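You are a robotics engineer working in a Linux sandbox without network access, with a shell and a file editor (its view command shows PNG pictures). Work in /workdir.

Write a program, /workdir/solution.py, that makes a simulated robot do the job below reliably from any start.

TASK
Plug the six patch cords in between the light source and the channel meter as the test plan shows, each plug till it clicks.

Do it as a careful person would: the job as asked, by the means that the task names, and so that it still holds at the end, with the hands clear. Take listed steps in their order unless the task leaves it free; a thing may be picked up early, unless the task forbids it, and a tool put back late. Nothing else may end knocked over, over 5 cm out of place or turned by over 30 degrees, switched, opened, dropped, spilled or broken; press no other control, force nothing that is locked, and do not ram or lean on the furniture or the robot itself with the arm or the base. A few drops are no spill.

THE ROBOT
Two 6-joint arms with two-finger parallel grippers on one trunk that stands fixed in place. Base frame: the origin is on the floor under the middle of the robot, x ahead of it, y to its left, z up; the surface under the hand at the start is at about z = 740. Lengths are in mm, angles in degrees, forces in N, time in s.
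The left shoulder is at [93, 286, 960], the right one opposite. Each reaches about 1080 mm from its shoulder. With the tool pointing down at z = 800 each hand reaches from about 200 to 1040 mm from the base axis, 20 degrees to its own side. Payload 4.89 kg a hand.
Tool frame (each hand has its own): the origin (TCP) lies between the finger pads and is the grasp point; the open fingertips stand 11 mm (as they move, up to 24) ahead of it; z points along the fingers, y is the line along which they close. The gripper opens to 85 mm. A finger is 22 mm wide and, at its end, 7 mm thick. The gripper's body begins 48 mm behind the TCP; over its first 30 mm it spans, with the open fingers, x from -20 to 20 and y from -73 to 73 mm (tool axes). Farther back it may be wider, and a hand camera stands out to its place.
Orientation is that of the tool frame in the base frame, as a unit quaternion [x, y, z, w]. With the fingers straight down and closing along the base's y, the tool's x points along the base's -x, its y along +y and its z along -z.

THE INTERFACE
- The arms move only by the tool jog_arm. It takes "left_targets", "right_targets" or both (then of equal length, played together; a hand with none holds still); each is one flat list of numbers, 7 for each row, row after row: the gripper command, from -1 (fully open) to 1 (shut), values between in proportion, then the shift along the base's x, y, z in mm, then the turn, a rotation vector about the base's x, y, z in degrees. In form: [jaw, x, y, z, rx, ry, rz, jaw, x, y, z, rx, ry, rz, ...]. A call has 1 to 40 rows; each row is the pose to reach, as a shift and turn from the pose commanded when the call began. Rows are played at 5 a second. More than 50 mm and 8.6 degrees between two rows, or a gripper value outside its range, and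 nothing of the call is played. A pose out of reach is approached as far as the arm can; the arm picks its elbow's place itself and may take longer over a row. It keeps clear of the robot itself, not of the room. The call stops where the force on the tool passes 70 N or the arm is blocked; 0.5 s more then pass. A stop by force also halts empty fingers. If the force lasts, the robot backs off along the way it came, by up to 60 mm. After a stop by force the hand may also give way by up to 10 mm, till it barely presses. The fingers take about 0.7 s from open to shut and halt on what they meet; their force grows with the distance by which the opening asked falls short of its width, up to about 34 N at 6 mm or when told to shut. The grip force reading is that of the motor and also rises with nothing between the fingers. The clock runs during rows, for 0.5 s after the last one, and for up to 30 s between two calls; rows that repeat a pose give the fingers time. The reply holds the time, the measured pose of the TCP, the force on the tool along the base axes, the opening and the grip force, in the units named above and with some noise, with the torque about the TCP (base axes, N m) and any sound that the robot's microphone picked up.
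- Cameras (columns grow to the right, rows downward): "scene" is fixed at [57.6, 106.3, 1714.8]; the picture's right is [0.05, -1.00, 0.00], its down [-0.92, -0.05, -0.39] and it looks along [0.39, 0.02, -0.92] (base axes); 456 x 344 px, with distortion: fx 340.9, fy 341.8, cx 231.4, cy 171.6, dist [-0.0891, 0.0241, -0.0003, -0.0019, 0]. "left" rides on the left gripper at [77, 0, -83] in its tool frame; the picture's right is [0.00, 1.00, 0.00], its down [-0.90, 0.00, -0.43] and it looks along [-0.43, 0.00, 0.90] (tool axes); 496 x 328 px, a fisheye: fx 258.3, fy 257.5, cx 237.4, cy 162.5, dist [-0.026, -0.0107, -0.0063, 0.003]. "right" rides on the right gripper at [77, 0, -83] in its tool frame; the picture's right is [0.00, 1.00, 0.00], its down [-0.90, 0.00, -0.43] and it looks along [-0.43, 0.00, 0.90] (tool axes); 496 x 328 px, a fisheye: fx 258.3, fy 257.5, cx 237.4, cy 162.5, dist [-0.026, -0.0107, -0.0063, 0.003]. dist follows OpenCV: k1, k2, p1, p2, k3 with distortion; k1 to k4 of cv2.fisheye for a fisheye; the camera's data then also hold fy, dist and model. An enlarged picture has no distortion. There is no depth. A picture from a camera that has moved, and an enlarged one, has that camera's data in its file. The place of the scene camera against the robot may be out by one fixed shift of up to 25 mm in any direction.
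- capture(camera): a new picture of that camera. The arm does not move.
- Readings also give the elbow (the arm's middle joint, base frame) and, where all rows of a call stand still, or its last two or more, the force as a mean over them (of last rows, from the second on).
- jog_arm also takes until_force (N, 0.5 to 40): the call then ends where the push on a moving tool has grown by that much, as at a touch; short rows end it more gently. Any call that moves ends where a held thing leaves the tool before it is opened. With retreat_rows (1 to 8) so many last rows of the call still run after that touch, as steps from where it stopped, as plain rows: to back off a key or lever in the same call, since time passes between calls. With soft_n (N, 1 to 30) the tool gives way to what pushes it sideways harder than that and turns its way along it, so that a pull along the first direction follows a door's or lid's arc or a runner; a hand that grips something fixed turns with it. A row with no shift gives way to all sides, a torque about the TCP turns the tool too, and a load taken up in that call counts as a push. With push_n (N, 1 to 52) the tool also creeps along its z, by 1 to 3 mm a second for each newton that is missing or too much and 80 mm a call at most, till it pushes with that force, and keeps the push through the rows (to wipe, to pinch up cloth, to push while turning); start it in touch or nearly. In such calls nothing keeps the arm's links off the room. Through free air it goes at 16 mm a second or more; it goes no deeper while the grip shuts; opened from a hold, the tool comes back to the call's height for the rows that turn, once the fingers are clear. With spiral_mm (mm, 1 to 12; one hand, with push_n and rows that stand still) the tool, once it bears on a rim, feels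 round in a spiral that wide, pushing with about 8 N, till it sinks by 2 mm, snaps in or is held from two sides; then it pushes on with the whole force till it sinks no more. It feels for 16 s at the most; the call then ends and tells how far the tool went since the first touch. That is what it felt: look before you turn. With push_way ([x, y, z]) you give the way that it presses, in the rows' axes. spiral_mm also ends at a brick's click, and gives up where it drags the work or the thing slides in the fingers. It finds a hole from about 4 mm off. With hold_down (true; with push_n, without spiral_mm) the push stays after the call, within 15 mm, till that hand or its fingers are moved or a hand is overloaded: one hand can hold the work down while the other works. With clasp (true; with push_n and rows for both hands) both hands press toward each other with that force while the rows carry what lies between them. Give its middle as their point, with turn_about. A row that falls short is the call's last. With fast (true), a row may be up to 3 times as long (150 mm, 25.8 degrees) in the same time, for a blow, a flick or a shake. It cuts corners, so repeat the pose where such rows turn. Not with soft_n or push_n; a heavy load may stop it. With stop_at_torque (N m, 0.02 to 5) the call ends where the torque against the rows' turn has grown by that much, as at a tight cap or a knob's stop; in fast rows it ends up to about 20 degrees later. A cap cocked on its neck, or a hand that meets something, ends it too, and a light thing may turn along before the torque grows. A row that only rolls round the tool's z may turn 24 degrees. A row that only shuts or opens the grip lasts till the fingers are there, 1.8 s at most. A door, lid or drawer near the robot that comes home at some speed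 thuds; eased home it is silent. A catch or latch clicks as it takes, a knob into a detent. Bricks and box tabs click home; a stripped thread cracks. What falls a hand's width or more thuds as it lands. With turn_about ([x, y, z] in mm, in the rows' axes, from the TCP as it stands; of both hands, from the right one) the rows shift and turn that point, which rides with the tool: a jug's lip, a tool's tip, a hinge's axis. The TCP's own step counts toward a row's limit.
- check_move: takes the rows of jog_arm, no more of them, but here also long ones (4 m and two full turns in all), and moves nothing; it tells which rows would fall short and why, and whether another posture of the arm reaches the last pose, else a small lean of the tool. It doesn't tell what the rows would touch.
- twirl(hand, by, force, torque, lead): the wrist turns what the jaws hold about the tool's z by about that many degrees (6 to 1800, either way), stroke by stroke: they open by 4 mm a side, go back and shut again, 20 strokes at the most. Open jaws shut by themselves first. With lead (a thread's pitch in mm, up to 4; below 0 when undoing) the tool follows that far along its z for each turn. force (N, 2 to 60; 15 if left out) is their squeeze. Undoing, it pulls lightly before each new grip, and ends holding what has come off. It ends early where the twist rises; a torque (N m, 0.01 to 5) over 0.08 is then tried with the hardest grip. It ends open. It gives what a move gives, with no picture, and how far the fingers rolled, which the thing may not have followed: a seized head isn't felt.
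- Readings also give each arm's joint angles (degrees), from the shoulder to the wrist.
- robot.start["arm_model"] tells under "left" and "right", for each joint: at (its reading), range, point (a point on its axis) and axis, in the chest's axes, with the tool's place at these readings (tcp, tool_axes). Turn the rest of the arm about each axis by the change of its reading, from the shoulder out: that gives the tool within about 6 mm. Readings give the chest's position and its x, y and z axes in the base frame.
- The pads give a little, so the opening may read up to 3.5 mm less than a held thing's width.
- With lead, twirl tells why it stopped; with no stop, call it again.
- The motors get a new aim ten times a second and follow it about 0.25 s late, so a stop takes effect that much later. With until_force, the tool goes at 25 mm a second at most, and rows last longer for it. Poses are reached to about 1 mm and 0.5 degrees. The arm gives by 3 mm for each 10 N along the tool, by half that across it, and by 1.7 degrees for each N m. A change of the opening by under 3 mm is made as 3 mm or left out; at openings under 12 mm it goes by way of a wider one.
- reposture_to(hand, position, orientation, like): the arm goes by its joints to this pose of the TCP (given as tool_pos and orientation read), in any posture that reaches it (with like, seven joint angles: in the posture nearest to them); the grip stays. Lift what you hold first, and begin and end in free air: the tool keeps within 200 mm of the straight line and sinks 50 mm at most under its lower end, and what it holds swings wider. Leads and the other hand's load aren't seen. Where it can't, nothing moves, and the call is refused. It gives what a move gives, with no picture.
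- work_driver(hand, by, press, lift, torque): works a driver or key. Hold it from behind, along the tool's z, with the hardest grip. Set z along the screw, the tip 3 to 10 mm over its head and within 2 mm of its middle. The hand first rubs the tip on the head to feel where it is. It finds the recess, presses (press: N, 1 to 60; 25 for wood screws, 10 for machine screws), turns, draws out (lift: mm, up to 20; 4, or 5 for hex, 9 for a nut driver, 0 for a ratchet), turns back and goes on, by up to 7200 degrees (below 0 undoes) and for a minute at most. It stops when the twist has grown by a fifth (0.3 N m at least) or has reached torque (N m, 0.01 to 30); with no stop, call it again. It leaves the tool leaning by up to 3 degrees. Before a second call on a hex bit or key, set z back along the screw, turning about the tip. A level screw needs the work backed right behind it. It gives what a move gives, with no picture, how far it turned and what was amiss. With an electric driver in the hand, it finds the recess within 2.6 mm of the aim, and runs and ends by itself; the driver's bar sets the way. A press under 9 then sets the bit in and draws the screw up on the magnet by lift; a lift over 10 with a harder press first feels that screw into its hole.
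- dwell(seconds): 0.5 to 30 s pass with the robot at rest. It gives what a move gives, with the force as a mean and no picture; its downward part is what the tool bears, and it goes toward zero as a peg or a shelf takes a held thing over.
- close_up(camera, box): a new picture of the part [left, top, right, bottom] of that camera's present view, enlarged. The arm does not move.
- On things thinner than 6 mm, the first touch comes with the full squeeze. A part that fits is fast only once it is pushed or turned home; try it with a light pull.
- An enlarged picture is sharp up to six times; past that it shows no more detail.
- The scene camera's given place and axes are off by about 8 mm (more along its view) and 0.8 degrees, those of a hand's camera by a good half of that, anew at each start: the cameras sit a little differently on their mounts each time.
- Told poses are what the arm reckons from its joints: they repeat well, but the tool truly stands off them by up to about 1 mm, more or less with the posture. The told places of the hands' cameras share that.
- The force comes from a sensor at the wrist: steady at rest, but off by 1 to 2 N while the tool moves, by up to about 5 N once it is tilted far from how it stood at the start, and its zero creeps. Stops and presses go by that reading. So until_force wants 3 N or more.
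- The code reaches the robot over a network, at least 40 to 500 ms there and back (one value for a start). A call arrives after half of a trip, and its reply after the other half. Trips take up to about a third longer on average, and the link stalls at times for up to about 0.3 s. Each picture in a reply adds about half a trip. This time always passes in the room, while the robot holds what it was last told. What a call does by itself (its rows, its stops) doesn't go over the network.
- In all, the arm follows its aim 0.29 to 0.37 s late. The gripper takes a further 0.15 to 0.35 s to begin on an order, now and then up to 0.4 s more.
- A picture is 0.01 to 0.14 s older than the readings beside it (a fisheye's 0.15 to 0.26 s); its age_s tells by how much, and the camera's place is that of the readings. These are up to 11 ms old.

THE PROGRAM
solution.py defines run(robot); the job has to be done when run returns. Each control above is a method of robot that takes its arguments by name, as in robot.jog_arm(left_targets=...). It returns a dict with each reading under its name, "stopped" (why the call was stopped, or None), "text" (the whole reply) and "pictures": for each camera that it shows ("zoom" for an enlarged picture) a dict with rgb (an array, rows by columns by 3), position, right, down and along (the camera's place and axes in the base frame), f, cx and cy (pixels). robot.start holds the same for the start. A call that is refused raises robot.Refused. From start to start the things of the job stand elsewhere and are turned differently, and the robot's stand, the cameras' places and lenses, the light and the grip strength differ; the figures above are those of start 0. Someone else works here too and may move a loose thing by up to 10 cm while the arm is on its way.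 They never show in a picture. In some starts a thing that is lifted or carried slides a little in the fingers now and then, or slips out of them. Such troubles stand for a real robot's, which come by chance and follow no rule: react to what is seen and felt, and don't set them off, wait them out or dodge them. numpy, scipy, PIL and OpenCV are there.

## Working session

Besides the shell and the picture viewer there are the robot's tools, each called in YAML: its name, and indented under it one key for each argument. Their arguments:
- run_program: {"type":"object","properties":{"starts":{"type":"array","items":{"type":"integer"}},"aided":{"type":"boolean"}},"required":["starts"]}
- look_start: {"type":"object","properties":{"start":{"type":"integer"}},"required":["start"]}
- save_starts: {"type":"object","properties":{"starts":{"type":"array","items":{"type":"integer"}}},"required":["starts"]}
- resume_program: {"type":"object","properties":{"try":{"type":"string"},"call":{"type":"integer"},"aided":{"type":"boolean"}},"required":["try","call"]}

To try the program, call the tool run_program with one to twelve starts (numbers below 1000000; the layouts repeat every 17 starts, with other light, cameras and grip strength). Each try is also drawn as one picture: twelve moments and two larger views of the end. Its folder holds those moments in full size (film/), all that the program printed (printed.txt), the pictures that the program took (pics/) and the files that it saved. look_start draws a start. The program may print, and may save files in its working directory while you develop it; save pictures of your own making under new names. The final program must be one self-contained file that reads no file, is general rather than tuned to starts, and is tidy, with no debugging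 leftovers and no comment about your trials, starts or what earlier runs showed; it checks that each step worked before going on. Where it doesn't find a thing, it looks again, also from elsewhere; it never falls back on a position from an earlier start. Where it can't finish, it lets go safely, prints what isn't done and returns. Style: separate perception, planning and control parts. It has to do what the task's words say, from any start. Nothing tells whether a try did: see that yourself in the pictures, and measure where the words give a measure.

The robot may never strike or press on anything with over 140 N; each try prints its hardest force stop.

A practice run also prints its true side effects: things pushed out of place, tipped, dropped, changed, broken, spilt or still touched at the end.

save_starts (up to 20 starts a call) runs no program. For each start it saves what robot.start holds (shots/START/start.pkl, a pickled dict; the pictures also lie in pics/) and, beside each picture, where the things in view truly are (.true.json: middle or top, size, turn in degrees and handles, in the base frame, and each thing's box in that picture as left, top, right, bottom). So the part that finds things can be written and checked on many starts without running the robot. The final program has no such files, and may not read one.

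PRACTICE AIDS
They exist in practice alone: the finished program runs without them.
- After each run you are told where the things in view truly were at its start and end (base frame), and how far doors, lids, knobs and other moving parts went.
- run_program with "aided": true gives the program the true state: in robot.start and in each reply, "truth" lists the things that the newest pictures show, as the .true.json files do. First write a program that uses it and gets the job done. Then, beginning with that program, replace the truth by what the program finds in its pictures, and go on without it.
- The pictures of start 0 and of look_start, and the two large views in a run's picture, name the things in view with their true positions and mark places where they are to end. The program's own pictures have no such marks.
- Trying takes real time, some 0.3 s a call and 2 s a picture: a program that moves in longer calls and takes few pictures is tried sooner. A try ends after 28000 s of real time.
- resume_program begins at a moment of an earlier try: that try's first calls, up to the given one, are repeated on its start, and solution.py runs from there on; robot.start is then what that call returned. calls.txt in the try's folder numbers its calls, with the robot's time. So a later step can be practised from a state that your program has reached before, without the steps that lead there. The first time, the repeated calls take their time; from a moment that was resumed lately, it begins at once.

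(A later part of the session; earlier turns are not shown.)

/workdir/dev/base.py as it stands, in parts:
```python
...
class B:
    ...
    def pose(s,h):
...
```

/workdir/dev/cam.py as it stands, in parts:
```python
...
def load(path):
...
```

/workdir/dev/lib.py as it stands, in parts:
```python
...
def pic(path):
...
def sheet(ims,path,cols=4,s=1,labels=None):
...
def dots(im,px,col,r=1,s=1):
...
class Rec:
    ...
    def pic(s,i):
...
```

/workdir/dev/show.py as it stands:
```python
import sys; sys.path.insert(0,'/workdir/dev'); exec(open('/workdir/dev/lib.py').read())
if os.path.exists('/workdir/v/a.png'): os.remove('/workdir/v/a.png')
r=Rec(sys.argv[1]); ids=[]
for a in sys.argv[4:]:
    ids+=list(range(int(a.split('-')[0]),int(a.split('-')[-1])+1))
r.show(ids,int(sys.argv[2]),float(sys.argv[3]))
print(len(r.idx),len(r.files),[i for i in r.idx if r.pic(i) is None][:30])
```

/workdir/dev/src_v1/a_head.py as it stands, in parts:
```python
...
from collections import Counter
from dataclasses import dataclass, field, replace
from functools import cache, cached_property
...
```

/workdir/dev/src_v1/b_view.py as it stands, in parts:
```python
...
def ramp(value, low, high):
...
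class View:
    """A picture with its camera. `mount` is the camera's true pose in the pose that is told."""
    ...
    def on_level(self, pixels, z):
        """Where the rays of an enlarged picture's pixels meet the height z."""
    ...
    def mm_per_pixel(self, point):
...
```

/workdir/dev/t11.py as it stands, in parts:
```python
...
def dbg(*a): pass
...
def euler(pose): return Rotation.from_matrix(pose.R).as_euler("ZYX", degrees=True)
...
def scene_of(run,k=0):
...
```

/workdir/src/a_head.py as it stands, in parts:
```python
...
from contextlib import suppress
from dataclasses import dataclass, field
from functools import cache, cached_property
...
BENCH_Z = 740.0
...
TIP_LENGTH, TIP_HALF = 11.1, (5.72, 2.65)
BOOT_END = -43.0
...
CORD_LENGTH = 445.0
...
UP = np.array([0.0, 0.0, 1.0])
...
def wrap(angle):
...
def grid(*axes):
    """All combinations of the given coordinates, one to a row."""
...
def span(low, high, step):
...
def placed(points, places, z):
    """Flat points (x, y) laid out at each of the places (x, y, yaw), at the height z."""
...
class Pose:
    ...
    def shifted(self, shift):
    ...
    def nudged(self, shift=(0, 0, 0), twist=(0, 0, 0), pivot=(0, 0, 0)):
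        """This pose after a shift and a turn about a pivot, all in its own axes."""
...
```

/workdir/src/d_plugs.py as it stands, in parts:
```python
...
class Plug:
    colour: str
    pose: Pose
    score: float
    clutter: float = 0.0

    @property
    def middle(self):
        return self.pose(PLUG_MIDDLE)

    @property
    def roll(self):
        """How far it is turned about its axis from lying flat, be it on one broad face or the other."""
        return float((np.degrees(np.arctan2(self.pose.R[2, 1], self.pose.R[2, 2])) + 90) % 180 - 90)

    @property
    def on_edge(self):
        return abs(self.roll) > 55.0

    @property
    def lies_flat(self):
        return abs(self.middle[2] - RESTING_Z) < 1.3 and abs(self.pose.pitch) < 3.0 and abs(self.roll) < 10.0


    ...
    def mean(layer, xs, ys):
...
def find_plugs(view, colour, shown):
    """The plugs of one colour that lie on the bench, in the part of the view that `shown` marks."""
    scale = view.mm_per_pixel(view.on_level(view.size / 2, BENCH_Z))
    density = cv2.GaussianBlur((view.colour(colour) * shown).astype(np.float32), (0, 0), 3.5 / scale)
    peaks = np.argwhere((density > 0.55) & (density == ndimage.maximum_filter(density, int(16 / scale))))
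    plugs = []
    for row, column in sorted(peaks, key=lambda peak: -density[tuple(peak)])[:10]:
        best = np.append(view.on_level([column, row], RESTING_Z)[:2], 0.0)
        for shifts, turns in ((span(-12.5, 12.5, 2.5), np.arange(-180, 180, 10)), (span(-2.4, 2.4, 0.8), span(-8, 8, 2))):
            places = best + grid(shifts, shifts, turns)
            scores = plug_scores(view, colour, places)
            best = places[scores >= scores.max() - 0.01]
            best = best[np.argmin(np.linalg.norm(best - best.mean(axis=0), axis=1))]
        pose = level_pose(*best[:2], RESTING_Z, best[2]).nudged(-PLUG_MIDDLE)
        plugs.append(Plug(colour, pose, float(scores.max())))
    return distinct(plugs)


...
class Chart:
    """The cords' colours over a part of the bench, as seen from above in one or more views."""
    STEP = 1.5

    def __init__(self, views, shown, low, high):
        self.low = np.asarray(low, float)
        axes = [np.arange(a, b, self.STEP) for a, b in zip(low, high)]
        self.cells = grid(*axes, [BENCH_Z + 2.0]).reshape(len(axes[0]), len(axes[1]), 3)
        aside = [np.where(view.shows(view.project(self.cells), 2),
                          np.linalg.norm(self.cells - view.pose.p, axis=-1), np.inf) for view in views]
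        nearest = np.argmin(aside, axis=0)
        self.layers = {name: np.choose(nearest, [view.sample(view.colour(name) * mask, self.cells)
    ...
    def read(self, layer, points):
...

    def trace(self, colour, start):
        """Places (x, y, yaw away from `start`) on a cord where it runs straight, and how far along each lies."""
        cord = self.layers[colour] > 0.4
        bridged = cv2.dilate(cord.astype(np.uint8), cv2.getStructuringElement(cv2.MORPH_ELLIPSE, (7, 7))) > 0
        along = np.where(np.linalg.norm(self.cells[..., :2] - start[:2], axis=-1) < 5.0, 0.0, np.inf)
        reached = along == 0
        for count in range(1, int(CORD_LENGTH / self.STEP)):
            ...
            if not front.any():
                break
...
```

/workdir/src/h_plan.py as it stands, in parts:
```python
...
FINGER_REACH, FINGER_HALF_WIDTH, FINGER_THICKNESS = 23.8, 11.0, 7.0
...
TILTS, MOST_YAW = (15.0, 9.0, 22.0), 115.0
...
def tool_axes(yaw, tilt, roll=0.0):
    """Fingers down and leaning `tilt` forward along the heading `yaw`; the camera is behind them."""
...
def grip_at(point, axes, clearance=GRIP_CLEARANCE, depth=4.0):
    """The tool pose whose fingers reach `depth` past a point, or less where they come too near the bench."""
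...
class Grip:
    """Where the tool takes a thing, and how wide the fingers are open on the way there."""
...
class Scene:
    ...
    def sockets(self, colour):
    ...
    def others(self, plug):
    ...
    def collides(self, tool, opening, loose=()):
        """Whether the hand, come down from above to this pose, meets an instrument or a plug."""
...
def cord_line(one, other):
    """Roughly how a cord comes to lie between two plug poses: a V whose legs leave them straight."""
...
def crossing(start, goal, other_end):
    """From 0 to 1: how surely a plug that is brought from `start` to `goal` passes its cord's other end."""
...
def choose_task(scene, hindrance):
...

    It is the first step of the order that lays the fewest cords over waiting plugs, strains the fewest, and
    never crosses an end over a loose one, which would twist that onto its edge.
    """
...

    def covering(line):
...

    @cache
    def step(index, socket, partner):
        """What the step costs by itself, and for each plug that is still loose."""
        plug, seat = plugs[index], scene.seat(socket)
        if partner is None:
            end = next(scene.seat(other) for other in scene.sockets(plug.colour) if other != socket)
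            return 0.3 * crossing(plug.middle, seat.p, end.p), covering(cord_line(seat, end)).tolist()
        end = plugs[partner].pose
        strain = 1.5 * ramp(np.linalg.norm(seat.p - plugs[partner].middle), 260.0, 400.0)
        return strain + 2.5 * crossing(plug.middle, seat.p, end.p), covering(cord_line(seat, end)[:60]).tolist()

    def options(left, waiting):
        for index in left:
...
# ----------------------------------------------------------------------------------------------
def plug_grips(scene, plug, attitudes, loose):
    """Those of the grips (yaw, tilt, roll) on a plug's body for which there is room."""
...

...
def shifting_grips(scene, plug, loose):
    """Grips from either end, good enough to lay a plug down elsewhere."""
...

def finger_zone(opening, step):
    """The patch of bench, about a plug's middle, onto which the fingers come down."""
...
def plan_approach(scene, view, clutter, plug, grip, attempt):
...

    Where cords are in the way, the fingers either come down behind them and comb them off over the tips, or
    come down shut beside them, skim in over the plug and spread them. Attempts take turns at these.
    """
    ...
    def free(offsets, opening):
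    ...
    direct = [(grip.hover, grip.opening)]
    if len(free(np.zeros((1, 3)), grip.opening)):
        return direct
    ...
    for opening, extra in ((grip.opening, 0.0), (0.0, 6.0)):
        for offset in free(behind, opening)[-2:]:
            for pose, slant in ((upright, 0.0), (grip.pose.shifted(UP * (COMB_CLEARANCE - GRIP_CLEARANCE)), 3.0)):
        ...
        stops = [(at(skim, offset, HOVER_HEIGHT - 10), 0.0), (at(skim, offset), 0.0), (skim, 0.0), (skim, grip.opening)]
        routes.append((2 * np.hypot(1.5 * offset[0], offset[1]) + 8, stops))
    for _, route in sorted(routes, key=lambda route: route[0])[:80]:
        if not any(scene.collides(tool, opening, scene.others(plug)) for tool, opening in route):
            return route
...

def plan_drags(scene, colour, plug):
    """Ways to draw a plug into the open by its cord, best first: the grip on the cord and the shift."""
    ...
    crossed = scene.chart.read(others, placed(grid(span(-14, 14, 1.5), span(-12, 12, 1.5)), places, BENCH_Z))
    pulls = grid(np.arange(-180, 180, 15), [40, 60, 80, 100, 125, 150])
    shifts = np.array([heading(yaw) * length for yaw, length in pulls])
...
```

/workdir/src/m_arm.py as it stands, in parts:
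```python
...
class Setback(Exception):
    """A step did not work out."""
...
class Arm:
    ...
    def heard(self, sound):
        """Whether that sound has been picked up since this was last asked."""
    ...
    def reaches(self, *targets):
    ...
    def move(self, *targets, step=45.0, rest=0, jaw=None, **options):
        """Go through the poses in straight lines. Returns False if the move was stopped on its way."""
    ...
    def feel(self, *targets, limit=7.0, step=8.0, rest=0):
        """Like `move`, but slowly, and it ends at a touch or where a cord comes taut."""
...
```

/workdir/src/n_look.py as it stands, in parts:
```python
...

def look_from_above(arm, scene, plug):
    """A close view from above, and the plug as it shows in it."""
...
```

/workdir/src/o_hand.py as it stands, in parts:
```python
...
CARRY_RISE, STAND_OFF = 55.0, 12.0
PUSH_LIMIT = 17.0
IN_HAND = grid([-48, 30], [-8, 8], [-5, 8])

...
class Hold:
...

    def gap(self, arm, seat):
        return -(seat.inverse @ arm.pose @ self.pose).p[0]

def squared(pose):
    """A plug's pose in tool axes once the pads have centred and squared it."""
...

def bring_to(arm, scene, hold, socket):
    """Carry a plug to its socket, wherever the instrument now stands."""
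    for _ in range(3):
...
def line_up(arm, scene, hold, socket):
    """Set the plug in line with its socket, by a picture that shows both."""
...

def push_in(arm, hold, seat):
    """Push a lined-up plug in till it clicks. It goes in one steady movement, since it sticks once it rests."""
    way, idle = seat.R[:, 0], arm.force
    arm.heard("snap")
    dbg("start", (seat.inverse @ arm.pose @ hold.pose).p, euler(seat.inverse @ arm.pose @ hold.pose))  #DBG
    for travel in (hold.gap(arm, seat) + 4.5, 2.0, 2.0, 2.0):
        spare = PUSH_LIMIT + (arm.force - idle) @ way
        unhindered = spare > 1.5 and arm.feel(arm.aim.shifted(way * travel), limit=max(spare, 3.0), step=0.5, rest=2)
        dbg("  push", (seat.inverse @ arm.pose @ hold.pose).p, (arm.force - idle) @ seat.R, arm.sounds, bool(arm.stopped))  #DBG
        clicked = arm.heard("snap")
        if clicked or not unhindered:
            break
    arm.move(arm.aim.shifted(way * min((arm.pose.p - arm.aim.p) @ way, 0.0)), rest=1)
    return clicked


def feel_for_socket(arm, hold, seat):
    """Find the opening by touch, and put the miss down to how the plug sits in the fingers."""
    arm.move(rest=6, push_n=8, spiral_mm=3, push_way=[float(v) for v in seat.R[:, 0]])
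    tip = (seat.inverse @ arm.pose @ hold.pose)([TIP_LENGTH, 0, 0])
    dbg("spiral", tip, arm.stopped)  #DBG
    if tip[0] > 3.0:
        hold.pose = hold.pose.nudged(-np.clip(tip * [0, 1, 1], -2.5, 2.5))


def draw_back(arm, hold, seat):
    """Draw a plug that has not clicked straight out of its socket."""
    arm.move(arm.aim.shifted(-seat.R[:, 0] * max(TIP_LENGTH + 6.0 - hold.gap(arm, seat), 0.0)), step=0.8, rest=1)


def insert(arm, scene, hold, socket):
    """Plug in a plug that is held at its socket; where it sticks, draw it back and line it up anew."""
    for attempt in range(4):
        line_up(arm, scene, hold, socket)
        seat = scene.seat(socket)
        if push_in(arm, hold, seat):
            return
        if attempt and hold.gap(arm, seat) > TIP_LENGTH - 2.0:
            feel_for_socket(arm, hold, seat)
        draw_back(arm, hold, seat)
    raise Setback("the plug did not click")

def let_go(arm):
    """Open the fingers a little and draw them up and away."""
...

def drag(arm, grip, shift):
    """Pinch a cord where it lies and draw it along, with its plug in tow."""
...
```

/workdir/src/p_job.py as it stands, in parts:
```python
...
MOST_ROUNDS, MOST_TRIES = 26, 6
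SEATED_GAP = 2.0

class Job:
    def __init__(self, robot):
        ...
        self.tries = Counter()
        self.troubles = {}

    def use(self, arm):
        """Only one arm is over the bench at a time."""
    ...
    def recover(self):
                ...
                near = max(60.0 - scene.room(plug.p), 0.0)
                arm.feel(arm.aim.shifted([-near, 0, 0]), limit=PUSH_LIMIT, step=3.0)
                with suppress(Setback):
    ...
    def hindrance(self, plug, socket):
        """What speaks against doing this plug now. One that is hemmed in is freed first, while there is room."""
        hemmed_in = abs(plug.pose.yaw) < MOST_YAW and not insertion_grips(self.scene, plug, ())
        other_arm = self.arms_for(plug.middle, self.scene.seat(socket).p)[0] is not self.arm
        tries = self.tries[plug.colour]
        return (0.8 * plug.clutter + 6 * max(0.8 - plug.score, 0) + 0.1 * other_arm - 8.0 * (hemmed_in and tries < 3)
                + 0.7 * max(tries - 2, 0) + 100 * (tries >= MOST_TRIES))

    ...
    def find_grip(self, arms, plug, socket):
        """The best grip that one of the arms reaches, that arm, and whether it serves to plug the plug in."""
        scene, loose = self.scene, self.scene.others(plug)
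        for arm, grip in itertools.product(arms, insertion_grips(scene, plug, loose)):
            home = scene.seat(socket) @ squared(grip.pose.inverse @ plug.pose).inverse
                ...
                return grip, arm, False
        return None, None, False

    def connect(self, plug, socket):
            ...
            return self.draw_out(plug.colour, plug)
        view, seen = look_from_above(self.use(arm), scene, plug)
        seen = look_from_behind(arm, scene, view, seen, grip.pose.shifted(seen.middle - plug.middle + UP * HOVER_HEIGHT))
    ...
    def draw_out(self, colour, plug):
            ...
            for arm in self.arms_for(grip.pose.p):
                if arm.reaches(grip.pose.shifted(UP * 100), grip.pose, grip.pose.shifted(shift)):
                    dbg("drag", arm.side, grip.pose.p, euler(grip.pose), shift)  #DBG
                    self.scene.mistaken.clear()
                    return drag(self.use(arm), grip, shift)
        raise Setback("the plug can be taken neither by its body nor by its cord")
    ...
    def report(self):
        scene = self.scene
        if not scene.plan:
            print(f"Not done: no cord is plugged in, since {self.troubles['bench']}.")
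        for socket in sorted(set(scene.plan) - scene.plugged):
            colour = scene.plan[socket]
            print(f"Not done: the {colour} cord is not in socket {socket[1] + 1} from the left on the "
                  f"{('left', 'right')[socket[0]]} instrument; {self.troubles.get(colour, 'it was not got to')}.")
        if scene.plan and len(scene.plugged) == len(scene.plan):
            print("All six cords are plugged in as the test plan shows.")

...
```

```bash
cd /workdir && python3 - <<'E'
p='src/o_hand.py'; s=open(p).read()
a=s.index('def push_in'); b=s.index('def let_go')
s=s[:a]+'''def push_in(arm, hold, seat):
    """Push a lined-up plug in till it clicks: gently into the mouth, then home in one steady movement."""
    way, idle = seat.R[:, 0], arm.force
    arm.heard("snap")
    dbg("start", (seat.inverse @ arm.pose @ hold.pose).p, euler(seat.inverse @ arm.pose @ hold.pose))  #DBG
    for aim_gap, limit, due_gap in PUSHES:
        spare = max(limit + (arm.force - idle) @ way, 3.0)
        arm.feel(arm.aim.shifted(way * max(hold.gap(arm.aim, seat) - aim_gap, 0.0)), limit=spare, step=1.2, rest=2)
        dbg("  push", (seat.inverse @ arm.pose @ hold.pose).p, (arm.force - idle) @ seat.R, arm.sounds, bool(arm.stopped))  #DBG
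        clicked = arm.heard("snap")
        if clicked or hold.gap(arm.pose, seat) > due_gap:
            break
    arm.move(arm.aim.shifted(way * min((arm.pose.p - arm.aim.p) @ way, 0.0)), rest=1)
    return clicked


def feel_for_socket(arm, hold, seat):
    """Find the opening by touch, and put the miss down to how the plug sits in the fingers."""
    arm.move(rest=6, push_n=8, spiral_mm=3, push_way=[float(v) for v in seat.R[:, 0]])
    tip = (seat.inverse @ arm.pose @ hold.pose)([TIP_LENGTH, 0, 0])
    dbg("spiral", tip, arm.stopped)  #DBG
    if tip[0] > 3.0:
        hold.pose = hold.pose.nudged(-np.clip(tip * [0, 1, 1], -2.5, 2.5))


def draw_back(arm, hold, seat):
    """Draw a plug that has not clicked straight out of its socket."""
    arm.move(arm.aim.shifted(-seat.R[:, 0] * max(TIP_LENGTH + STAND_OFF - hold.gap(arm.pose, seat), 0.0)), step=1.2, rest=1)


def insert(arm, scene, hold, socket):
    """Bring a held plug to its socket and plug it in; where it sticks, draw it back and line it up anew."""
    for attempt in range(4):
        bring_to(arm, scene, hold, socket)
        line_up(arm, scene, hold, socket)
        seat = scene.seat(socket)
        if push_in(arm, hold, seat):
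            return
        if attempt and hold.gap(arm.pose, seat) > TIP_LENGTH - 2.0:
            feel_for_socket(arm, hold, seat)
        draw_back(arm, hold, seat)
    raise Setback("the plug did not click")


'''+s[b:]
s=s.replace('''    def gap(self, arm, seat):
        return -(seat.inverse @ arm.pose @ self.pose).p[0]''','''    def gap(self, tool, seat):
        """How far the plug stands out of a seat with the tool at that pose."""
        return -(seat.inverse @ tool @ self.pose).p[0]''')
s=s.replace('''PUSH_LIMIT = 17.0
''','''# The stages of a push: the gap aimed at (the arm gives), the force allowed, and the gap due for going on.
PUSHES = [(6.0, 9.0, 9.7), (-6.0, 23.0, 6.0), (-9.5, 31.0, 0.0)]
''')
open(p,'w').write(s)
p='src/p_job.py'; s=open(p).read()
s=s.replace('''            bring_to(arm, scene, hold, socket)
''','').replace('limit=PUSH_LIMIT','limit=20.0').replace('''        self.troubles = {}
''','''        self.troubles = {}
        self.finished = False
''')
open(p,'w').write(s)
E
cat dev/t11.py; sed -n 1,60p dev/lib.py; grep -nE "^ *(10[3-9]|11[0-9]|12[0-7]) " runs/013_start13/log.txt | cut -c1-420
```

```text
import sys; sys.path.insert(0,'/workdir/dev')
def dbg(*a): pass
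exec(open('/workdir/dev/lib.py').read())
def euler(pose): return Rotation.from_matrix(pose.R).as_euler("ZYX", degrees=True)
def nums(s): return [float(x) for x in re.findall(r'-?\d+\.\d+',s)]
PLAN={(0,0):'aqua',(1,2):'aqua',(0,1):'yellow',(1,0):'yellow',(0,2):'orange',(1,3):'orange',(0,3):'violet',(1,5):'violet',(0,4):'green',(1,1):'green',(0,5):'blue',(1,4):'blue'}
def scene_of(run,k=0):
    r=Rec(run); mounts={}; panels=[]
    for l in r.log:
        w=l.split()
        if len(w)>2 and w[1]=='cal':
            n=nums(l); mounts[w[2]]=Pose(np.array(n[:3]),turn('ZYX',n[3:6])); panels.append(level_pose(*n[6:10]))
    sc=Scene(panels,dict(PLAN)); i=int([l for l in r.log if ' overview ' in l][k].split()[0])
    class A:
        pose=Pose(np.zeros(3),np.eye(3)); ids=[i-4,i-2,i]
        def travel(s,*a): pass
        def viewpoint(s,*a): pass
        def look(s,*a): j=s.ids.pop(0); return View(r.pic(j),mounts[r.calls[j-1][1]['camera']])
    look_over_bench(A(),sc)
    return r,mounts,sc
if __name__=='__main__':
  for run in sys.argv[1:]:
    r,mounts,sc=scene_of(run); out=[]; m=sc.middle; t=time.time()
    p=sc.loose[0]; g=insertion_grips(sc,p,sc.others(p))
    if g:
        held=squared(g[0].pose.inverse@p.pose); print(held.p,euler(held),(g[0].pose@held).p-p.pose.p, [(l@held)(PLUG_MIDDLE)-m for l in itertools.islice(plan_landings(sc,p,held,[45]),2)])
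    print([(d[0].pose.p-m,d[1]) for d in plan_drags(sc,'orange',sc.loose[1])[:2]])
    while sc.loose:
        p,s=choose_task(sc,lambda p,s:-8.0*(not insertion_grips(sc,p,())))
        out.append(f"{p.colour[:2]}{p.middle[1]-m[1]:.0f}>{'ABCDEF123456'[s[0]*6+s[1]]}{'' if insertion_grips(sc,p,sc.others(p)) else '!'}"); sc.loose.remove(p); sc.plugged.add(s)
    print(run,' '.join(out),f'{time.time()-t:.1f}s')
import glob,json,pickle,sys,time,os,re
for _f in sorted(glob.glob('/workdir/src/*.py')): exec(compile(open(_f).read(),_f,'exec'))
np.set_printoptions(precision=2,suppress=True,linewidth=200)
def pic(path):
    path=re.sub(r'\.(png|json)$','',path)
    d=json.load(open(path+'.json')); d['rgb']=cv2.imread(path+'.png')[...,::-1].copy(); return d
def zooms(run): return sorted(glob.glob(f'/workdir/runs/{run}/pics/*zoom.png'))
def save(path,rgb,s=1):
    if rgb.dtype!=np.uint8: rgb=np.clip(rgb*255,0,255).astype(np.uint8)
    if s!=1: rgb=cv2.resize(rgb,None,fx=s,fy=s,interpolation=cv2.INTER_CUBIC)
    cv2.imwrite(path,rgb[...,::-1] if rgb.ndim==3 else rgb)
def sheet(ims,path,cols=4,s=1,labels=None):
    from mont import mont
    ims=[np.clip(i*255,0,255).astype(np.uint8) if i.dtype!=np.uint8 else i for i in ims]
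    ims=[np.ascontiguousarray(i[...,::-1]) if i.ndim==3 else cv2.cvtColor(i,cv2.COLOR_GRAY2BGR) for i in ims]
    mont(ims,path,cols,s,labels)
def dots(im,px,col,r=1,s=1):
    for u in np.asarray(px).reshape(-1,2):
        if np.all(np.isfinite(u)) and np.abs(u).max()<5000: cv2.circle(im,(int(round(((u[0]+.5)*s-.5)*16)),int(round(((u[1]+.5)*s-.5)*16))),int(r*16),col,-1,cv2.LINE_AA,4)
    return im
def ortho(v,pose,w,h,res):
    """pose: x -> image up, y -> image left"""
    i,j=np.meshgrid(np.arange(w),np.arange(h))
    P=pose(np.stack([(h/2-j)*res,(w/2-i)*res,0*i],-1)); uv=v.project(P).astype(np.float32)
    return cv2.remap(v.picture['rgb'],uv[...,0],uv[...,1],cv2.INTER_CUBIC)
class Rec:
    def __init__(s,run):
        s.run=run; s.start,s.calls=pickle.load(open(f'/workdir/runs/{run}/rec.pkl','rb'))
        s.idx=[i for i,c in enumerate(s.calls,1) if c[0]=='close_up']; s.files=zooms(run)
        s.files.sort(key=lambda f:int(os.path.basename(f).split('_')[0]))
        s.log=open(f'/workdir/runs/{run}/log.txt').read().split('\n')
    def pic(s,i):
        p=dict(s.calls[i-1][2]['pictures']['zoom'])
        k=s.idx.index(i)
        if k>=len(s.files): return None
        f=s.files[k]
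        p['rgb']=cv2.imread(f)[...,::-1].copy(); return p
    def show(s,ids,cols=4,scale=0.75,path='/workdir/v/a.png'):
        ids=[i for i in ids if i in s.idx and s.pic(i) is not None]
        sheet([s.pic(i)['rgb'] for i in ids],path,cols,scale,[str(i) for i in ids])
44: 109 overview or1.00/0.0(503,361,30) or1.00/1.0(530,320,30) ye0.61/0.0(308,-342,174) gr0.99/0.0(531,19,-2) aq1.00/0.0(553,157,-62) bl1.00/0.0(534,262,-32) bl0.95/1.0(508,221,-32) vi0.97/0.0(431,0,30) vi0.96/0.0(455,-41,30)
45: 109 costs aq157>12:-4.18 gr19>11:2.77 vi-41>15:2.87 bl221>05:3.85 vi0>03:4.20 or320>02:4.43
46: 109 ===== aqua (1, 2) try 1
47: 109 SETBACK the plug can be taken neither by its body nor by its cord
48: 115 overview or1.00/1.0(530,321,30) or1.00/0.0(504,361,30) ye0.65/0.0(311,-340,176) gr0.99/0.0(530,19,-2) aq1.00/0.0(553,158,-62) bl1.00/0.0(534,263,-32) bl0.95/1.0(507,223,-32) vi0.97/0.0(454,-41,30) vi0.96/0.0(431,1,30)
49: 115 costs aq158>12:-4.10 gr19>11:2.82 vi-41>15:2.92 bl223>05:3.90 vi1>03:4.25 or321>02:4.57
50: 115 ===== aqua (1, 2) try 2
51: 115 SETBACK the plug can be taken neither by its body nor by its cord
52: 121 overview or1.00/0.0(504,361,30) or1.00/1.0(530,320,30) ye1.00/0.0(464,-130,4) ye1.00/0.0(468,-178,4) gr0.99/0.0(530,19,-2) aq1.00/0.0(553,157,-62) bl1.00/0.0(535,262,-32) bl0.95/1.0(508,222,-32) vi0.97/0.0(455,-41,30) vi0.96/0.0(430,1,30)
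53: 121 costs aq157>12:-3.19 gr19>11:3.77 ye-130>10:4.77 vi1>03:4.77 vi-41>15:4.85 bl222>05:4.86
54: 121 ===== aqua (1, 2) try 3
55: 121 SETBACK the plug can be taken neither by its body nor by its cord
56: 127 overview or1.00/1.0(530,321,30) or1.00/0.0(503,362,30) ye0.62/0.0(309,-341,174) gr0.99/0.0(530,20,-2) aq1.00/0.0(553,158,-62) bl1.00/0.0(534,264,-32) bl0.95/1.0(507,223,-32) vi0.98/0.0(430,1,30) vi0.97/0.0(454,-41,30)
57: 127 costs gr20>11:2.84 vi-41>15:2.94 bl223>05:3.91 vi1>03:4.27 or321>02:4.60 aq158>12:4.60
58: 127 ===== green (1, 1) try 1
```

```bash
cd /workdir && python3 dev/show.py 013_start13 3 0.6 105 107 109 117 119 121
```

```text
184 184 []
```

View /workdir/v/a.png

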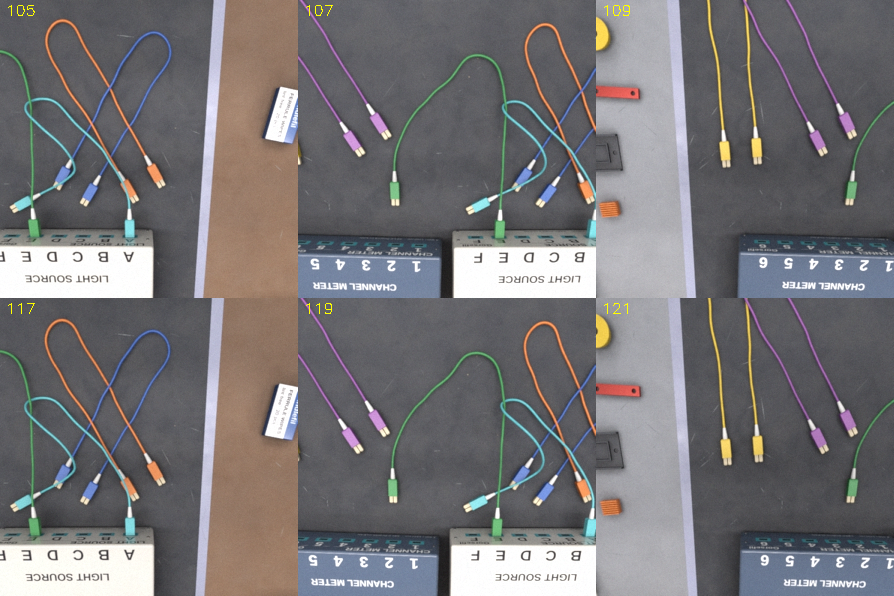

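```bash
cd /workdir && sed -i 's/^def scene_of(run,k=0):/def scene_of(run,k=0,plugged=()):/; s/sc=Scene(panels,dict(PLAN));/sc=Scene(panels,dict(PLAN),set(plugged));/' dev/t11.py && cat > dev/t14.py <<'E'
exec(open('/workdir/dev/t11.py').read().split("if __name__")[0])
r,mounts,sc=scene_of('013_start13',2,[(0,0),(0,4)])
print([ (p.p,p.yaw) for p in sc.panels])
p=[p for p in sc.loose if p.colour=='aqua'][0]
print(p.middle,p.pose.yaw)
pl,le=sc.chart.trace('aqua',p.pose([BOOT_END-3,0,0])); print(np.column_stack([pl,le])[:14].round(0).tolist())
print(len(plan_drags(sc,'aqua',p)), len(shifting_grips(sc,p,sc.others(p))))
v=View(r.pic(109),mounts['left'])
for colour in ['yellow']:
    scale = v.mm_per_pixel(v.on_level(v.size / 2, BENCH_Z))
    density = cv2.GaussianBlur((v.colour(colour)).astype(np.float32), (0, 0), 3.5 / scale)
    peaks = np.argwhere((density > 0.55) & (density == ndimage.maximum_filter(density, int(16 / scale))))
    print(len(peaks),peaks[:5].tolist())
E
python3 dev/t14.py; grep -n "=====" runs/013_start0/log.txt | sed -n 11,14p; grep -E "overview" runs/013_start0/log.txt | sed -n 12,13p | cut -c1-200; grep " cal " runs/013_start0/log.txt
```

```text
[(array([599.12, 237.35, 785.  ]), -0.7800000000000001), (array([610.31, -28.28, 785.  ]), -1.3099999999999998)]
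[553.27 156.66 745.5 ] -62.0
[[528.0, 210.0, 121.0, 24.0], [523.0, 220.0, 106.0, 30.0], [515.0, 228.0, 151.0, 42.0], [481.0, 232.0, -147.0, 72.0], [477.0, 229.0, -151.0, 78.0]]
0 0
78 [[0, 187], [15, 188], [30, 251], [37, 189], [46, 252]]
173: 352 ===== yellow (0, 1) try 1
190: 382 ===== blue (1, 4) try 1
223: 449 ===== orange (1, 3) try 1
227: 455 ===== orange (1, 3) try 2
 382 overview or1.00/0.0(454,320,-2) bl0.93/1.0(484,217,-2)
 449 overview or1.00/0.0(452,316,40) bl0.90/1.0(430,283,28)
  17 cal left [1.96 0.34 -3.67] [-0.23 0.17 0.34] [542.62 188.00 785.00] 0.36 1.00
  30 cal right [-1.98 -4.76 4.65] [-0.01 0.14 0.19] [533.96 -77.28 785.00] -1.60 1.00
```

```bash
cd /workdir && python3 - <<'E'
import pickle,glob,collections,re
for run,ids in (('013_start0',range(449,462)),('013_start0',range(290,302))):
    start,calls=pickle.load(open(f'/workdir/runs/{run}/rec.pkl','rb'))
    for i in ids:
        n,kw,r,_=calls[i-1]
        if n=='check_move': print(i,list(kw)[0][:4],len(list(kw.values())[0])//7,r['text'][:330])
c=collections.Counter()
for f in glob.glob('/workdir/runs/013*/rec.pkl'):
    start,calls=pickle.load(open(f,'rb'))
    for n,kw,r,_ in calls:
        if n=='check_move': c[re.sub(r'-?\d+(\.\d+)?','#',r['text'])[:200]]+=1
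for k,v in c.most_common(8): print(v,k)
E
grep -nE "^ *(29[0-9]|30[0-9]|449|45[0-9]|46[0-9]) " runs/013_start0/log.txt | cut -c1-160
```

```text
456 left 2 every row is in reach
461 left 2 every row is in reach
293 righ 2 every row is in reach
298 righ 2 every row is in reach
479 every row is in reach
14 left hand would fall short: row #, #, #, #, # (row #: the arm would meet the other arm; short by # mm and # degrees; another posture of the arm reaches the last pose)
7 right hand would fall short: row # (row #: the arm would meet the other arm; short by # mm and # degrees; another posture of the arm reaches the last pose)
6 right hand would fall short: row #, #, #, #, # (row #: the arm would meet the other arm; short by # mm and # degrees; another posture of the arm reaches the last pose)
3 left hand would fall short: row # (row #: the arm would meet the other arm; short by # mm and # degrees; another posture of the arm reaches the last pose)
3 right hand would fall short: row #, # (row #: the arm would meet the other arm; short by # mm and # degrees; another posture of the arm reaches the last pose)
1 left hand would fall short: row #, #, # (row #: the arm would meet the other arm; short by # mm and # degrees; another posture of the arm reaches the last pose)
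1 left hand would fall short: row #, # (row #: the arm would meet the other arm; short by # mm and # degrees; another posture of the arm reaches the last pose)
143: 292 overview or1.00/0.0(454,323,-2) ye1.00/0.0(469,-217,16) bl1.00/1.0(483,221,-2) vi1.00/1.0(472,-59,-38)
144: 292 costs vi-59>03:-6.30 ye-217>01:1.65 bl221>14:1.70 or323>13:2.21
145: 292 ===== violet (0, 3) try 1
146: 295 above [473.34 -60.63 745.50] [-38.00 0.00 0.00] 1.00
147: 297 behind [472.31 -60.25 745.50] [-37.84 0.00 0.00] 0.77 True
148: 298 route 4 [([-1.0, -3.0, 11.0], 0.0)] grip [142.16 30.00 -180.00] 22.00
149: 305 down [-0.10 0.33 0.19] [-0.14 -0.91 -0.91] False
150: 306 closed 13.70
151: 308 free 54.10 0.00
152: 309 lay [448.17 65.42 745.50] [0.00 0.00 0.00]
221: 449 overview or1.00/0.0(452,316,40) bl0.90/1.0(430,283,28)
222: 449 costs or316>13:0.60 bl283>14:1.40
223: 449 ===== orange (1, 3) try 1
224: 449 SETBACK the plug can be taken neither by its body nor by its cord
225: 455 overview or1.00/0.0(452,317,42) bl0.91/1.0(431,284,28)
226: 455 costs or317>13:0.60 bl284>14:1.40
227: 455 ===== orange (1, 3) try 2
228: 458 above [451.32 316.45 745.50] [40.00 0.00 0.00] 0.99
229: 460 behind [452.89 316.86 745.50] [41.62 0.00 0.00] 0.87 True
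230: 461 route 1 [] grip [-138.38 5.00 -180.00] 22.00
231: 464 down [0.62 0.41 0.43] [-0.98 -0.08 0.36] False
232: 465 closed 13.70
233: 466 free 0.00 0.00
234: 467 lay [417.76 355.50 745.50] [0.00 0.00 0.00]
235: 468 carried 13.70 [-1.20 0.20 -0.20]  None
```

```bash
cd /workdir && python3 - <<'E'
def sub(p,a,b):
    s=open(p).read(); assert s.count(a)==1,(p,a,s.count(a)); open(p,'w').write(s.replace(a,b))
def cut(p,a,b,new):
    s=open(p).read(); i=s.index(a); j=s.index(b,i) if b else len(s); open(p,'w').write(s[:i]+new+s[j:])
sub('src/d_plugs.py','''    density = cv2.GaussianBlur((view.colour(colour) * shown).astype(np.float32), (0, 0), 3.5 / scale)
    peaks = np.argwhere((density > 0.55) & (density == ndimage.maximum_filter(density, int(16 / scale))))
    plugs = []
    for row, column in sorted(peaks, key=lambda peak: -density[tuple(peak)])[:10]:''','''    own = (view.colour(colour) * shown).astype(np.float32)
    density, around = (cv2.GaussianBlur(own, (0, 0), width / scale) for width in (3.5, 10.0))
    blobs = density - around
    peaks = np.argwhere((density > 0.5) & (blobs > 0.2) & (blobs == ndimage.maximum_filter(blobs, int(16 / scale))))
    plugs = []
    for row, column in sorted(peaks, key=lambda peak: -blobs[tuple(peak)])[:10]:''')
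cut('src/d_plugs.py','    def trace(self',None,'''    def trace(self, colour, start, length):
        """Places (x, y, yaw) a stride apart along a cord, from one on it. It is followed on under other cords."""
        layer = ramp(ndimage.gaussian_filter(self.layers[colour], 1.0), 0.0, 0.6)
        bends = np.array([0, -6, 6, -14, 14, -26, 26])
        paths = (np.asarray(start, float) + grid([-2, 0, 2], [-2, 0, 2], [0]))[:, None]
        scores = np.zeros(len(paths))
        for _ in range(int(length / self.STRIDE)):
            before, bend = np.repeat(np.arange(len(paths)), len(bends)), np.tile(bends, len(paths))
            places = paths[before, -1] + np.outer(bend, [0, 0, 1])
            places[:, :2] = placed(np.array([[self.STRIDE, 0.0]]), places, 0.0)[:, 0, :2]
            scores = scores[before] + self.read(layer, places) - (bend / 45.0) ** 2
            order = np.argsort(-scores)
            _, firsts = np.unique(np.rint(places[order] / [1.5, 1.5, 10]), axis=0, return_index=True)
            kept = order[np.sort(firsts)[:600]]
            paths, scores = np.concatenate([paths[before[kept]], places[kept, None]], axis=1), scores[kept]
        return paths[0]


''')
sub('src/d_plugs.py','    STEP = 1.5\n','    STEP, STRIDE = 1.5, 6.0\n')

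p='src/h_plan.py'
cut(p,'def plug_grips','def finger_zone','''def plug_grips(scene, plug, attitudes):
    """Those of the grips (yaw, tilt, roll) on a plug's body for which there is room; clear of loose plugs first."""
    poses = [grip_at(plug.middle, tool_axes(*attitude)) for attitude in attitudes if abs(attitude[0]) <= MOST_YAW]
    grips = [Grip(pose, opening, scene.collides(pose, opening, scene.others(plug)))
             for opening in (WORK_OPENING, TIGHT_OPENING) for pose in poses if not scene.collides(pose, opening)]
    return sorted(grips, key=lambda grip: grip.crowded)


def insertion_grips(scene, plug):
    """The grips that an insertion needs: on the narrow sides, with the camera on the cord's side."""
    if plug.on_edge:
        return []
    pitch = np.clip(plug.pose.pitch, -20, 10)
    roll = np.clip(plug.roll - np.clip(plug.roll, -20, 20), -15, 15)
    return plug_grips(scene, plug, [(plug.pose.yaw, tilt + pitch, roll) for tilt in TILTS])


def shifting_grips(scene, plug):
    """Grips from either end, good enough to lay a plug down elsewhere."""
    yaws = [wrap(plug.pose.yaw + back) for back in (0, 180)]
    return plug_grips(scene, plug, [(yaw, tilt, 0) for yaw in yaws for tilt in (5, 15, 30, -15)])


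''')
sub(p,'''    pose: Pose
    opening: float

''','''    pose: Pose
    opening: float
    crowded: bool = False

''')
sub(p,'''    if len(free(np.zeros((1, 3)), grip.opening)):''','''    if len(free(np.zeros((1, 3)), grip.opening)) and not grip.crowded:''')
sub(p,'''    Where cords are in the way, the fingers either come down behind them and comb them off over the tips, or
    come down shut beside them, skim in over the plug and spread them. Attempts take turns at these.''','''    Where cords or plugs are in the way, the fingers come down behind them and comb them off over the tips.
    Or they come down shut beside the cords, skim in over the plug and spread them. Attempts take turns at these.''')
sub(p,'''        routes.append((2 * np.hypot(1.5 * offset[0], offset[1]) + 8, stops))
    for _, route in sorted(routes, key=lambda route: route[0])[:80]:
        if not any(scene.collides(tool, opening, scene.others(plug)) for tool, opening in route):''','''        routes.append((2 * np.hypot(1.5 * offset[0], offset[1]) + 8 + 100 * grip.crowded, stops))
    for _, route in sorted(routes, key=lambda route: route[0])[:80]:
        if not any(scene.collides(*stop, scene.others(plug) if k < 3 else ()) for k, stop in enumerate(route)):''')
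sub(p,'''        for offset in free(behind, opening)[-2:]:''','''        for offset in free(behind, opening)[::-2]:''')
sub(p,'''    @cache
    def step(index, socket, partner):
        """What the step costs by itself, and for each plug that is still loose."""
        plug, seat = plugs[index], scene.seat(socket)
        if partner is None:
            end = next(scene.seat(other) for other in scene.sockets(plug.colour) if other != socket)
            return 0.3 * crossing(plug.middle, seat.p, end.p), covering(cord_line(seat, end)).tolist()
        end = plugs[partner].pose
        strain = 1.5 * ramp(np.linalg.norm(seat.p - plugs[partner].middle), 260.0, 400.0)
        return strain + 2.5 * crossing(plug.middle, seat.p, end.p), covering(cord_line(seat, end)[:60]).tolist()
''','''    @cache
    def hemming(socket):
        taken = replace(scene, plugged=scene.plugged | {socket}, loose=[])
        return np.array([np.linalg.norm(plug.middle - scene.seat(socket).p) < 130.0 and not insertion_grips(taken, plug)
                         and bool(insertion_grips(scene, plug)) for plug in plugs])

    @cache
    def step(index, socket, partner):
        """What the step costs by itself, and for each plug that is still loose."""
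        plug, seat = plugs[index], scene.seat(socket)
        if partner is None:
            end = next(scene.seat(other) for other in scene.sockets(plug.colour) if other != socket)
            own, line = 0.3 * crossing(plug.middle, seat.p, end.p), cord_line(seat, end)
        else:
            end = plugs[partner].pose
            strain = 1.5 * ramp(np.linalg.norm(seat.p - plugs[partner].middle), 260.0, 400.0)
            own = strain + 2.5 * crossing(plug.middle, seat.p, end.p) + 3.0 * hemming(socket)[partner]
            line = cord_line(seat, end)[:60]
        return own, (covering(line) + 3.0 * hemming(socket)).tolist()
''')
sub(p,'''    It is the first step of the order that lays the fewest cords over waiting plugs, strains the fewest, and
    never crosses an end over a loose one, which would twist that onto its edge.''','''    It is the first step of the order that covers or hems in the fewest waiting plugs, strains the fewest cords,
    and never crosses an end over a loose one, which would twist that onto its edge.''')
sub('src/a_head.py','dataclass, field','dataclass, field, replace')
cut(p,'def plan_drags','    pulls = grid','''def cord_places(scene, colour, plug):
    """Places (x, y, yaw away from the plug) on the cord of a plug that may be unseen, and their distances from it."""
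    def root(pose):
        return [*pose([BOOT_END, 0, 0])[:2], pose.yaw + 180]

    chart = scene.chart
    end = next((other.pose for other in scene.loose if other.colour == colour), scene.anchor(colour))
    if plug is not None:
        places = chart.trace(colour, root(plug.pose), 250.0)
    elif end is not None:
        places = chart.trace(colour, root(end), CORD_LENGTH)[:int(150 / chart.STRIDE):-1] + [0, 0, 180]
    else:
        cells = chart.cells[ndimage.binary_opening(chart.layers[colour] > 0.5, np.ones((3, 3)))
                            ^ (chart.layers[colour] > 0.5)]
        if not len(cells):
            return np.zeros((0, 3)), np.zeros(0)
        places = chart.trace(colour, [*cells[np.argmin(cells[:, 0]), :2], 90.0], CORD_LENGTH / 2)[::-1] + [0, 0, 180]
    stretch = placed(grid(span(-9, 9, 3), [0]), places, BENCH_Z)
    seen = chart.read(ndimage.maximum_filter(chart.layers[colour], 2), stretch).mean(axis=1) > 0.6
    return places[seen], np.flatnonzero(seen) * chart.STRIDE


def plan_drags(scene, colour, plug):
    """Ways to draw a plug into the open by its cord, best first: the grip on the cord and the shift."""
    anchor = scene.anchor(colour)
    places, lengths = cord_places(scene, colour, plug)
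    others = np.max([layer for name, layer in scene.chart.layers.items() if name != colour], axis=0)
    crossed = scene.chart.read(others, placed(grid(span(-14, 14, 1.5), span(-12, 12, 1.5)), places, BENCH_Z))
''')

p='src/p_job.py'
sub(p,'''        hemmed_in = abs(plug.pose.yaw) < MOST_YAW and not insertion_grips(self.scene, plug, ())
''','''        grips = insertion_grips(self.scene, plug)
        hemmed_in, crowded = abs(plug.pose.yaw) < MOST_YAW and not grips, bool(grips) and grips[0].crowded
''')
sub(p,'''        return (0.8 * plug.clutter + 6 * max(0.8 - plug.score, 0) + 0.1 * other_arm - 8.0 * (hemmed_in and tries < 3)
                + 0.7 * max(tries - 2, 0) + 100 * (tries >= MOST_TRIES))''','''        return (0.8 * plug.clutter + 1.2 * crowded + 6 * max(0.8 - plug.score, 0) + 0.1 * other_arm
                - 8.0 * (hemmed_in and tries < 3) + 0.7 * max(tries - 2, 0) + 100 * (tries >= MOST_TRIES))''')
cut(p,'        scene, loose = self.scene, self.scene.others(plug)\n','        return None, None, False','''        scene = self.scene
        for arm, grip in itertools.product(arms, insertion_grips(scene, plug)):
            home = scene.seat(socket) @ squared(grip.pose.inverse @ plug.pose).inverse
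            if self.use(arm).reaches(grip.pose.shifted(UP * 100), grip.pose, grip.hover, home.shifted(UP * CARRY_RISE), home):
                return grip, arm, True
        for arm, grip in itertools.product(arms, shifting_grips(scene, plug)):
            if self.use(arm).reaches(grip.pose.shifted(UP * 100), grip.pose):
                return grip, arm, False
''')
sub(p,'''                if arm.reaches(grip.pose.shifted(UP * 100), grip.pose, grip.pose.shifted(shift)):''','''                if self.use(arm).reaches(grip.pose.shifted(UP * 100), grip.pose, grip.pose.shifted(shift)):''')
sub(p,'drag(self.use(arm), grip, shift)','drag(arm, grip, shift)')
sub(p,'look_from_above(self.use(arm), scene, plug)','look_from_above(arm, scene, plug)')
sub(p,'SEATED_GAP = 2.0','SEATED_GAP = 2.5')
E
sed -i 's/insertion_grips(sc,p,sc.others(p))/insertion_grips(sc,p)/g; s/insertion_grips(sc,p,())/insertion_grips(sc,p)/' dev/t11.py
cat > dev/t14.py <<'E'
exec(open('/workdir/dev/t11.py').read().split("if __name__")[0])
def chart_im(sc):
    cols={'orange':(255,130,0),'yellow':(255,255,0),'green':(0,200,0),'aqua':(0,255,255),'blue':(40,80,255),'violet':(200,0,255)}
    im=sum(sc.chart.layers[c][...,None]*np.array(cols[c]) for c in cols)
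    return np.ascontiguousarray(np.clip(im,0,255).astype(np.uint8))
def px(sc,p): return ((np.asarray(p)[...,:2]-sc.chart.low)/sc.chart.STEP)[...,::-1]
def plugged_at(run,k):
    out=set(); n=-1
    for l in open(f'/workdir/runs/{run}/log.txt'):
        w=l.split()
        if len(w)<2: continue
        if w[1]=='overview':
            n+=1
            if n==k: return out
        if w[1]=='=====' and w[3]!='None': s=(int(w[3][1]),int(w[4][0]))
        if w[1]=='push' and 'snap' in l: out.add(s)
if __name__=='__main__':
  ims=[]
  for a in sys.argv[1:]:
    run,k,colour,j=a.split(','); k=int(k)
    r,mounts,sc=scene_of(run,k,plugged_at(run,k))
    print(a,' '.join(f'{p.colour[:2]}{p.score:.2f}' for p in sc.loose))
    if j=='n': p=None
    elif j=='nn': p=None; sc.loose=[q for q in sc.loose if q.colour!=colour]
    else: p=[p for p in sc.loose if p.colour==colour][int(j)]
    t=time.time(); pl,le=cord_places(sc,colour,p); dr=plan_drags(sc,colour,p); print(len(pl),len(dr),f'{time.time()-t:.1f}s')
    im=chart_im(sc); dots(im,px(sc,pl),(255,255,255),1.2)
    for g,s in dr[:1]:
        q=g.pose([0,0,FINGER_REACH]); cv2.arrowedLine(im,tuple(px(sc,q).astype(int).tolist()),tuple(px(sc,q+s).astype(int).tolist()),(255,0,0),2)
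    ims.append(im)
  sheet(ims,'/workdir/v/a.png',2,1.2)
E
python3 dev/t14.py 013_start13,2,aqua,0 013_start13,13,orange,0 013_start26,0,orange,0 013_start26,0,orange,nn 013_start0,11,orange,0 013_start12,14,orange,n
```

```text
013_start13,2,aqua,0 or1.00 or1.00 ye1.00 ye1.00 gr0.99 aq1.00 bl1.00 bl0.96 vi0.97 vi0.96
35 19 0.5s
013_start13,13,orange,0 or0.94 or0.92 ye1.00 ye1.00 gr0.93 aq0.94 bl1.00 vi0.98
37 37 0.6s
013_start26,0,orange,0 or1.00 or0.76 ye1.00 ye1.00 gr1.00 gr1.00 aq1.00 aq1.00 bl1.00 bl1.00 vi1.00 vi1.00
41 34 0.6s
013_start26,0,orange,nn or1.00 or0.76 ye1.00 ye1.00 gr1.00 gr1.00 aq1.00 aq1.00 bl1.00 bl1.00 vi1.00 vi1.00
0 0 0.2s
013_start0,11,orange,0 or1.00 bl0.94
41 41 0.6s
013_start12,14,orange,n or0.62
38 34 0.6s
```

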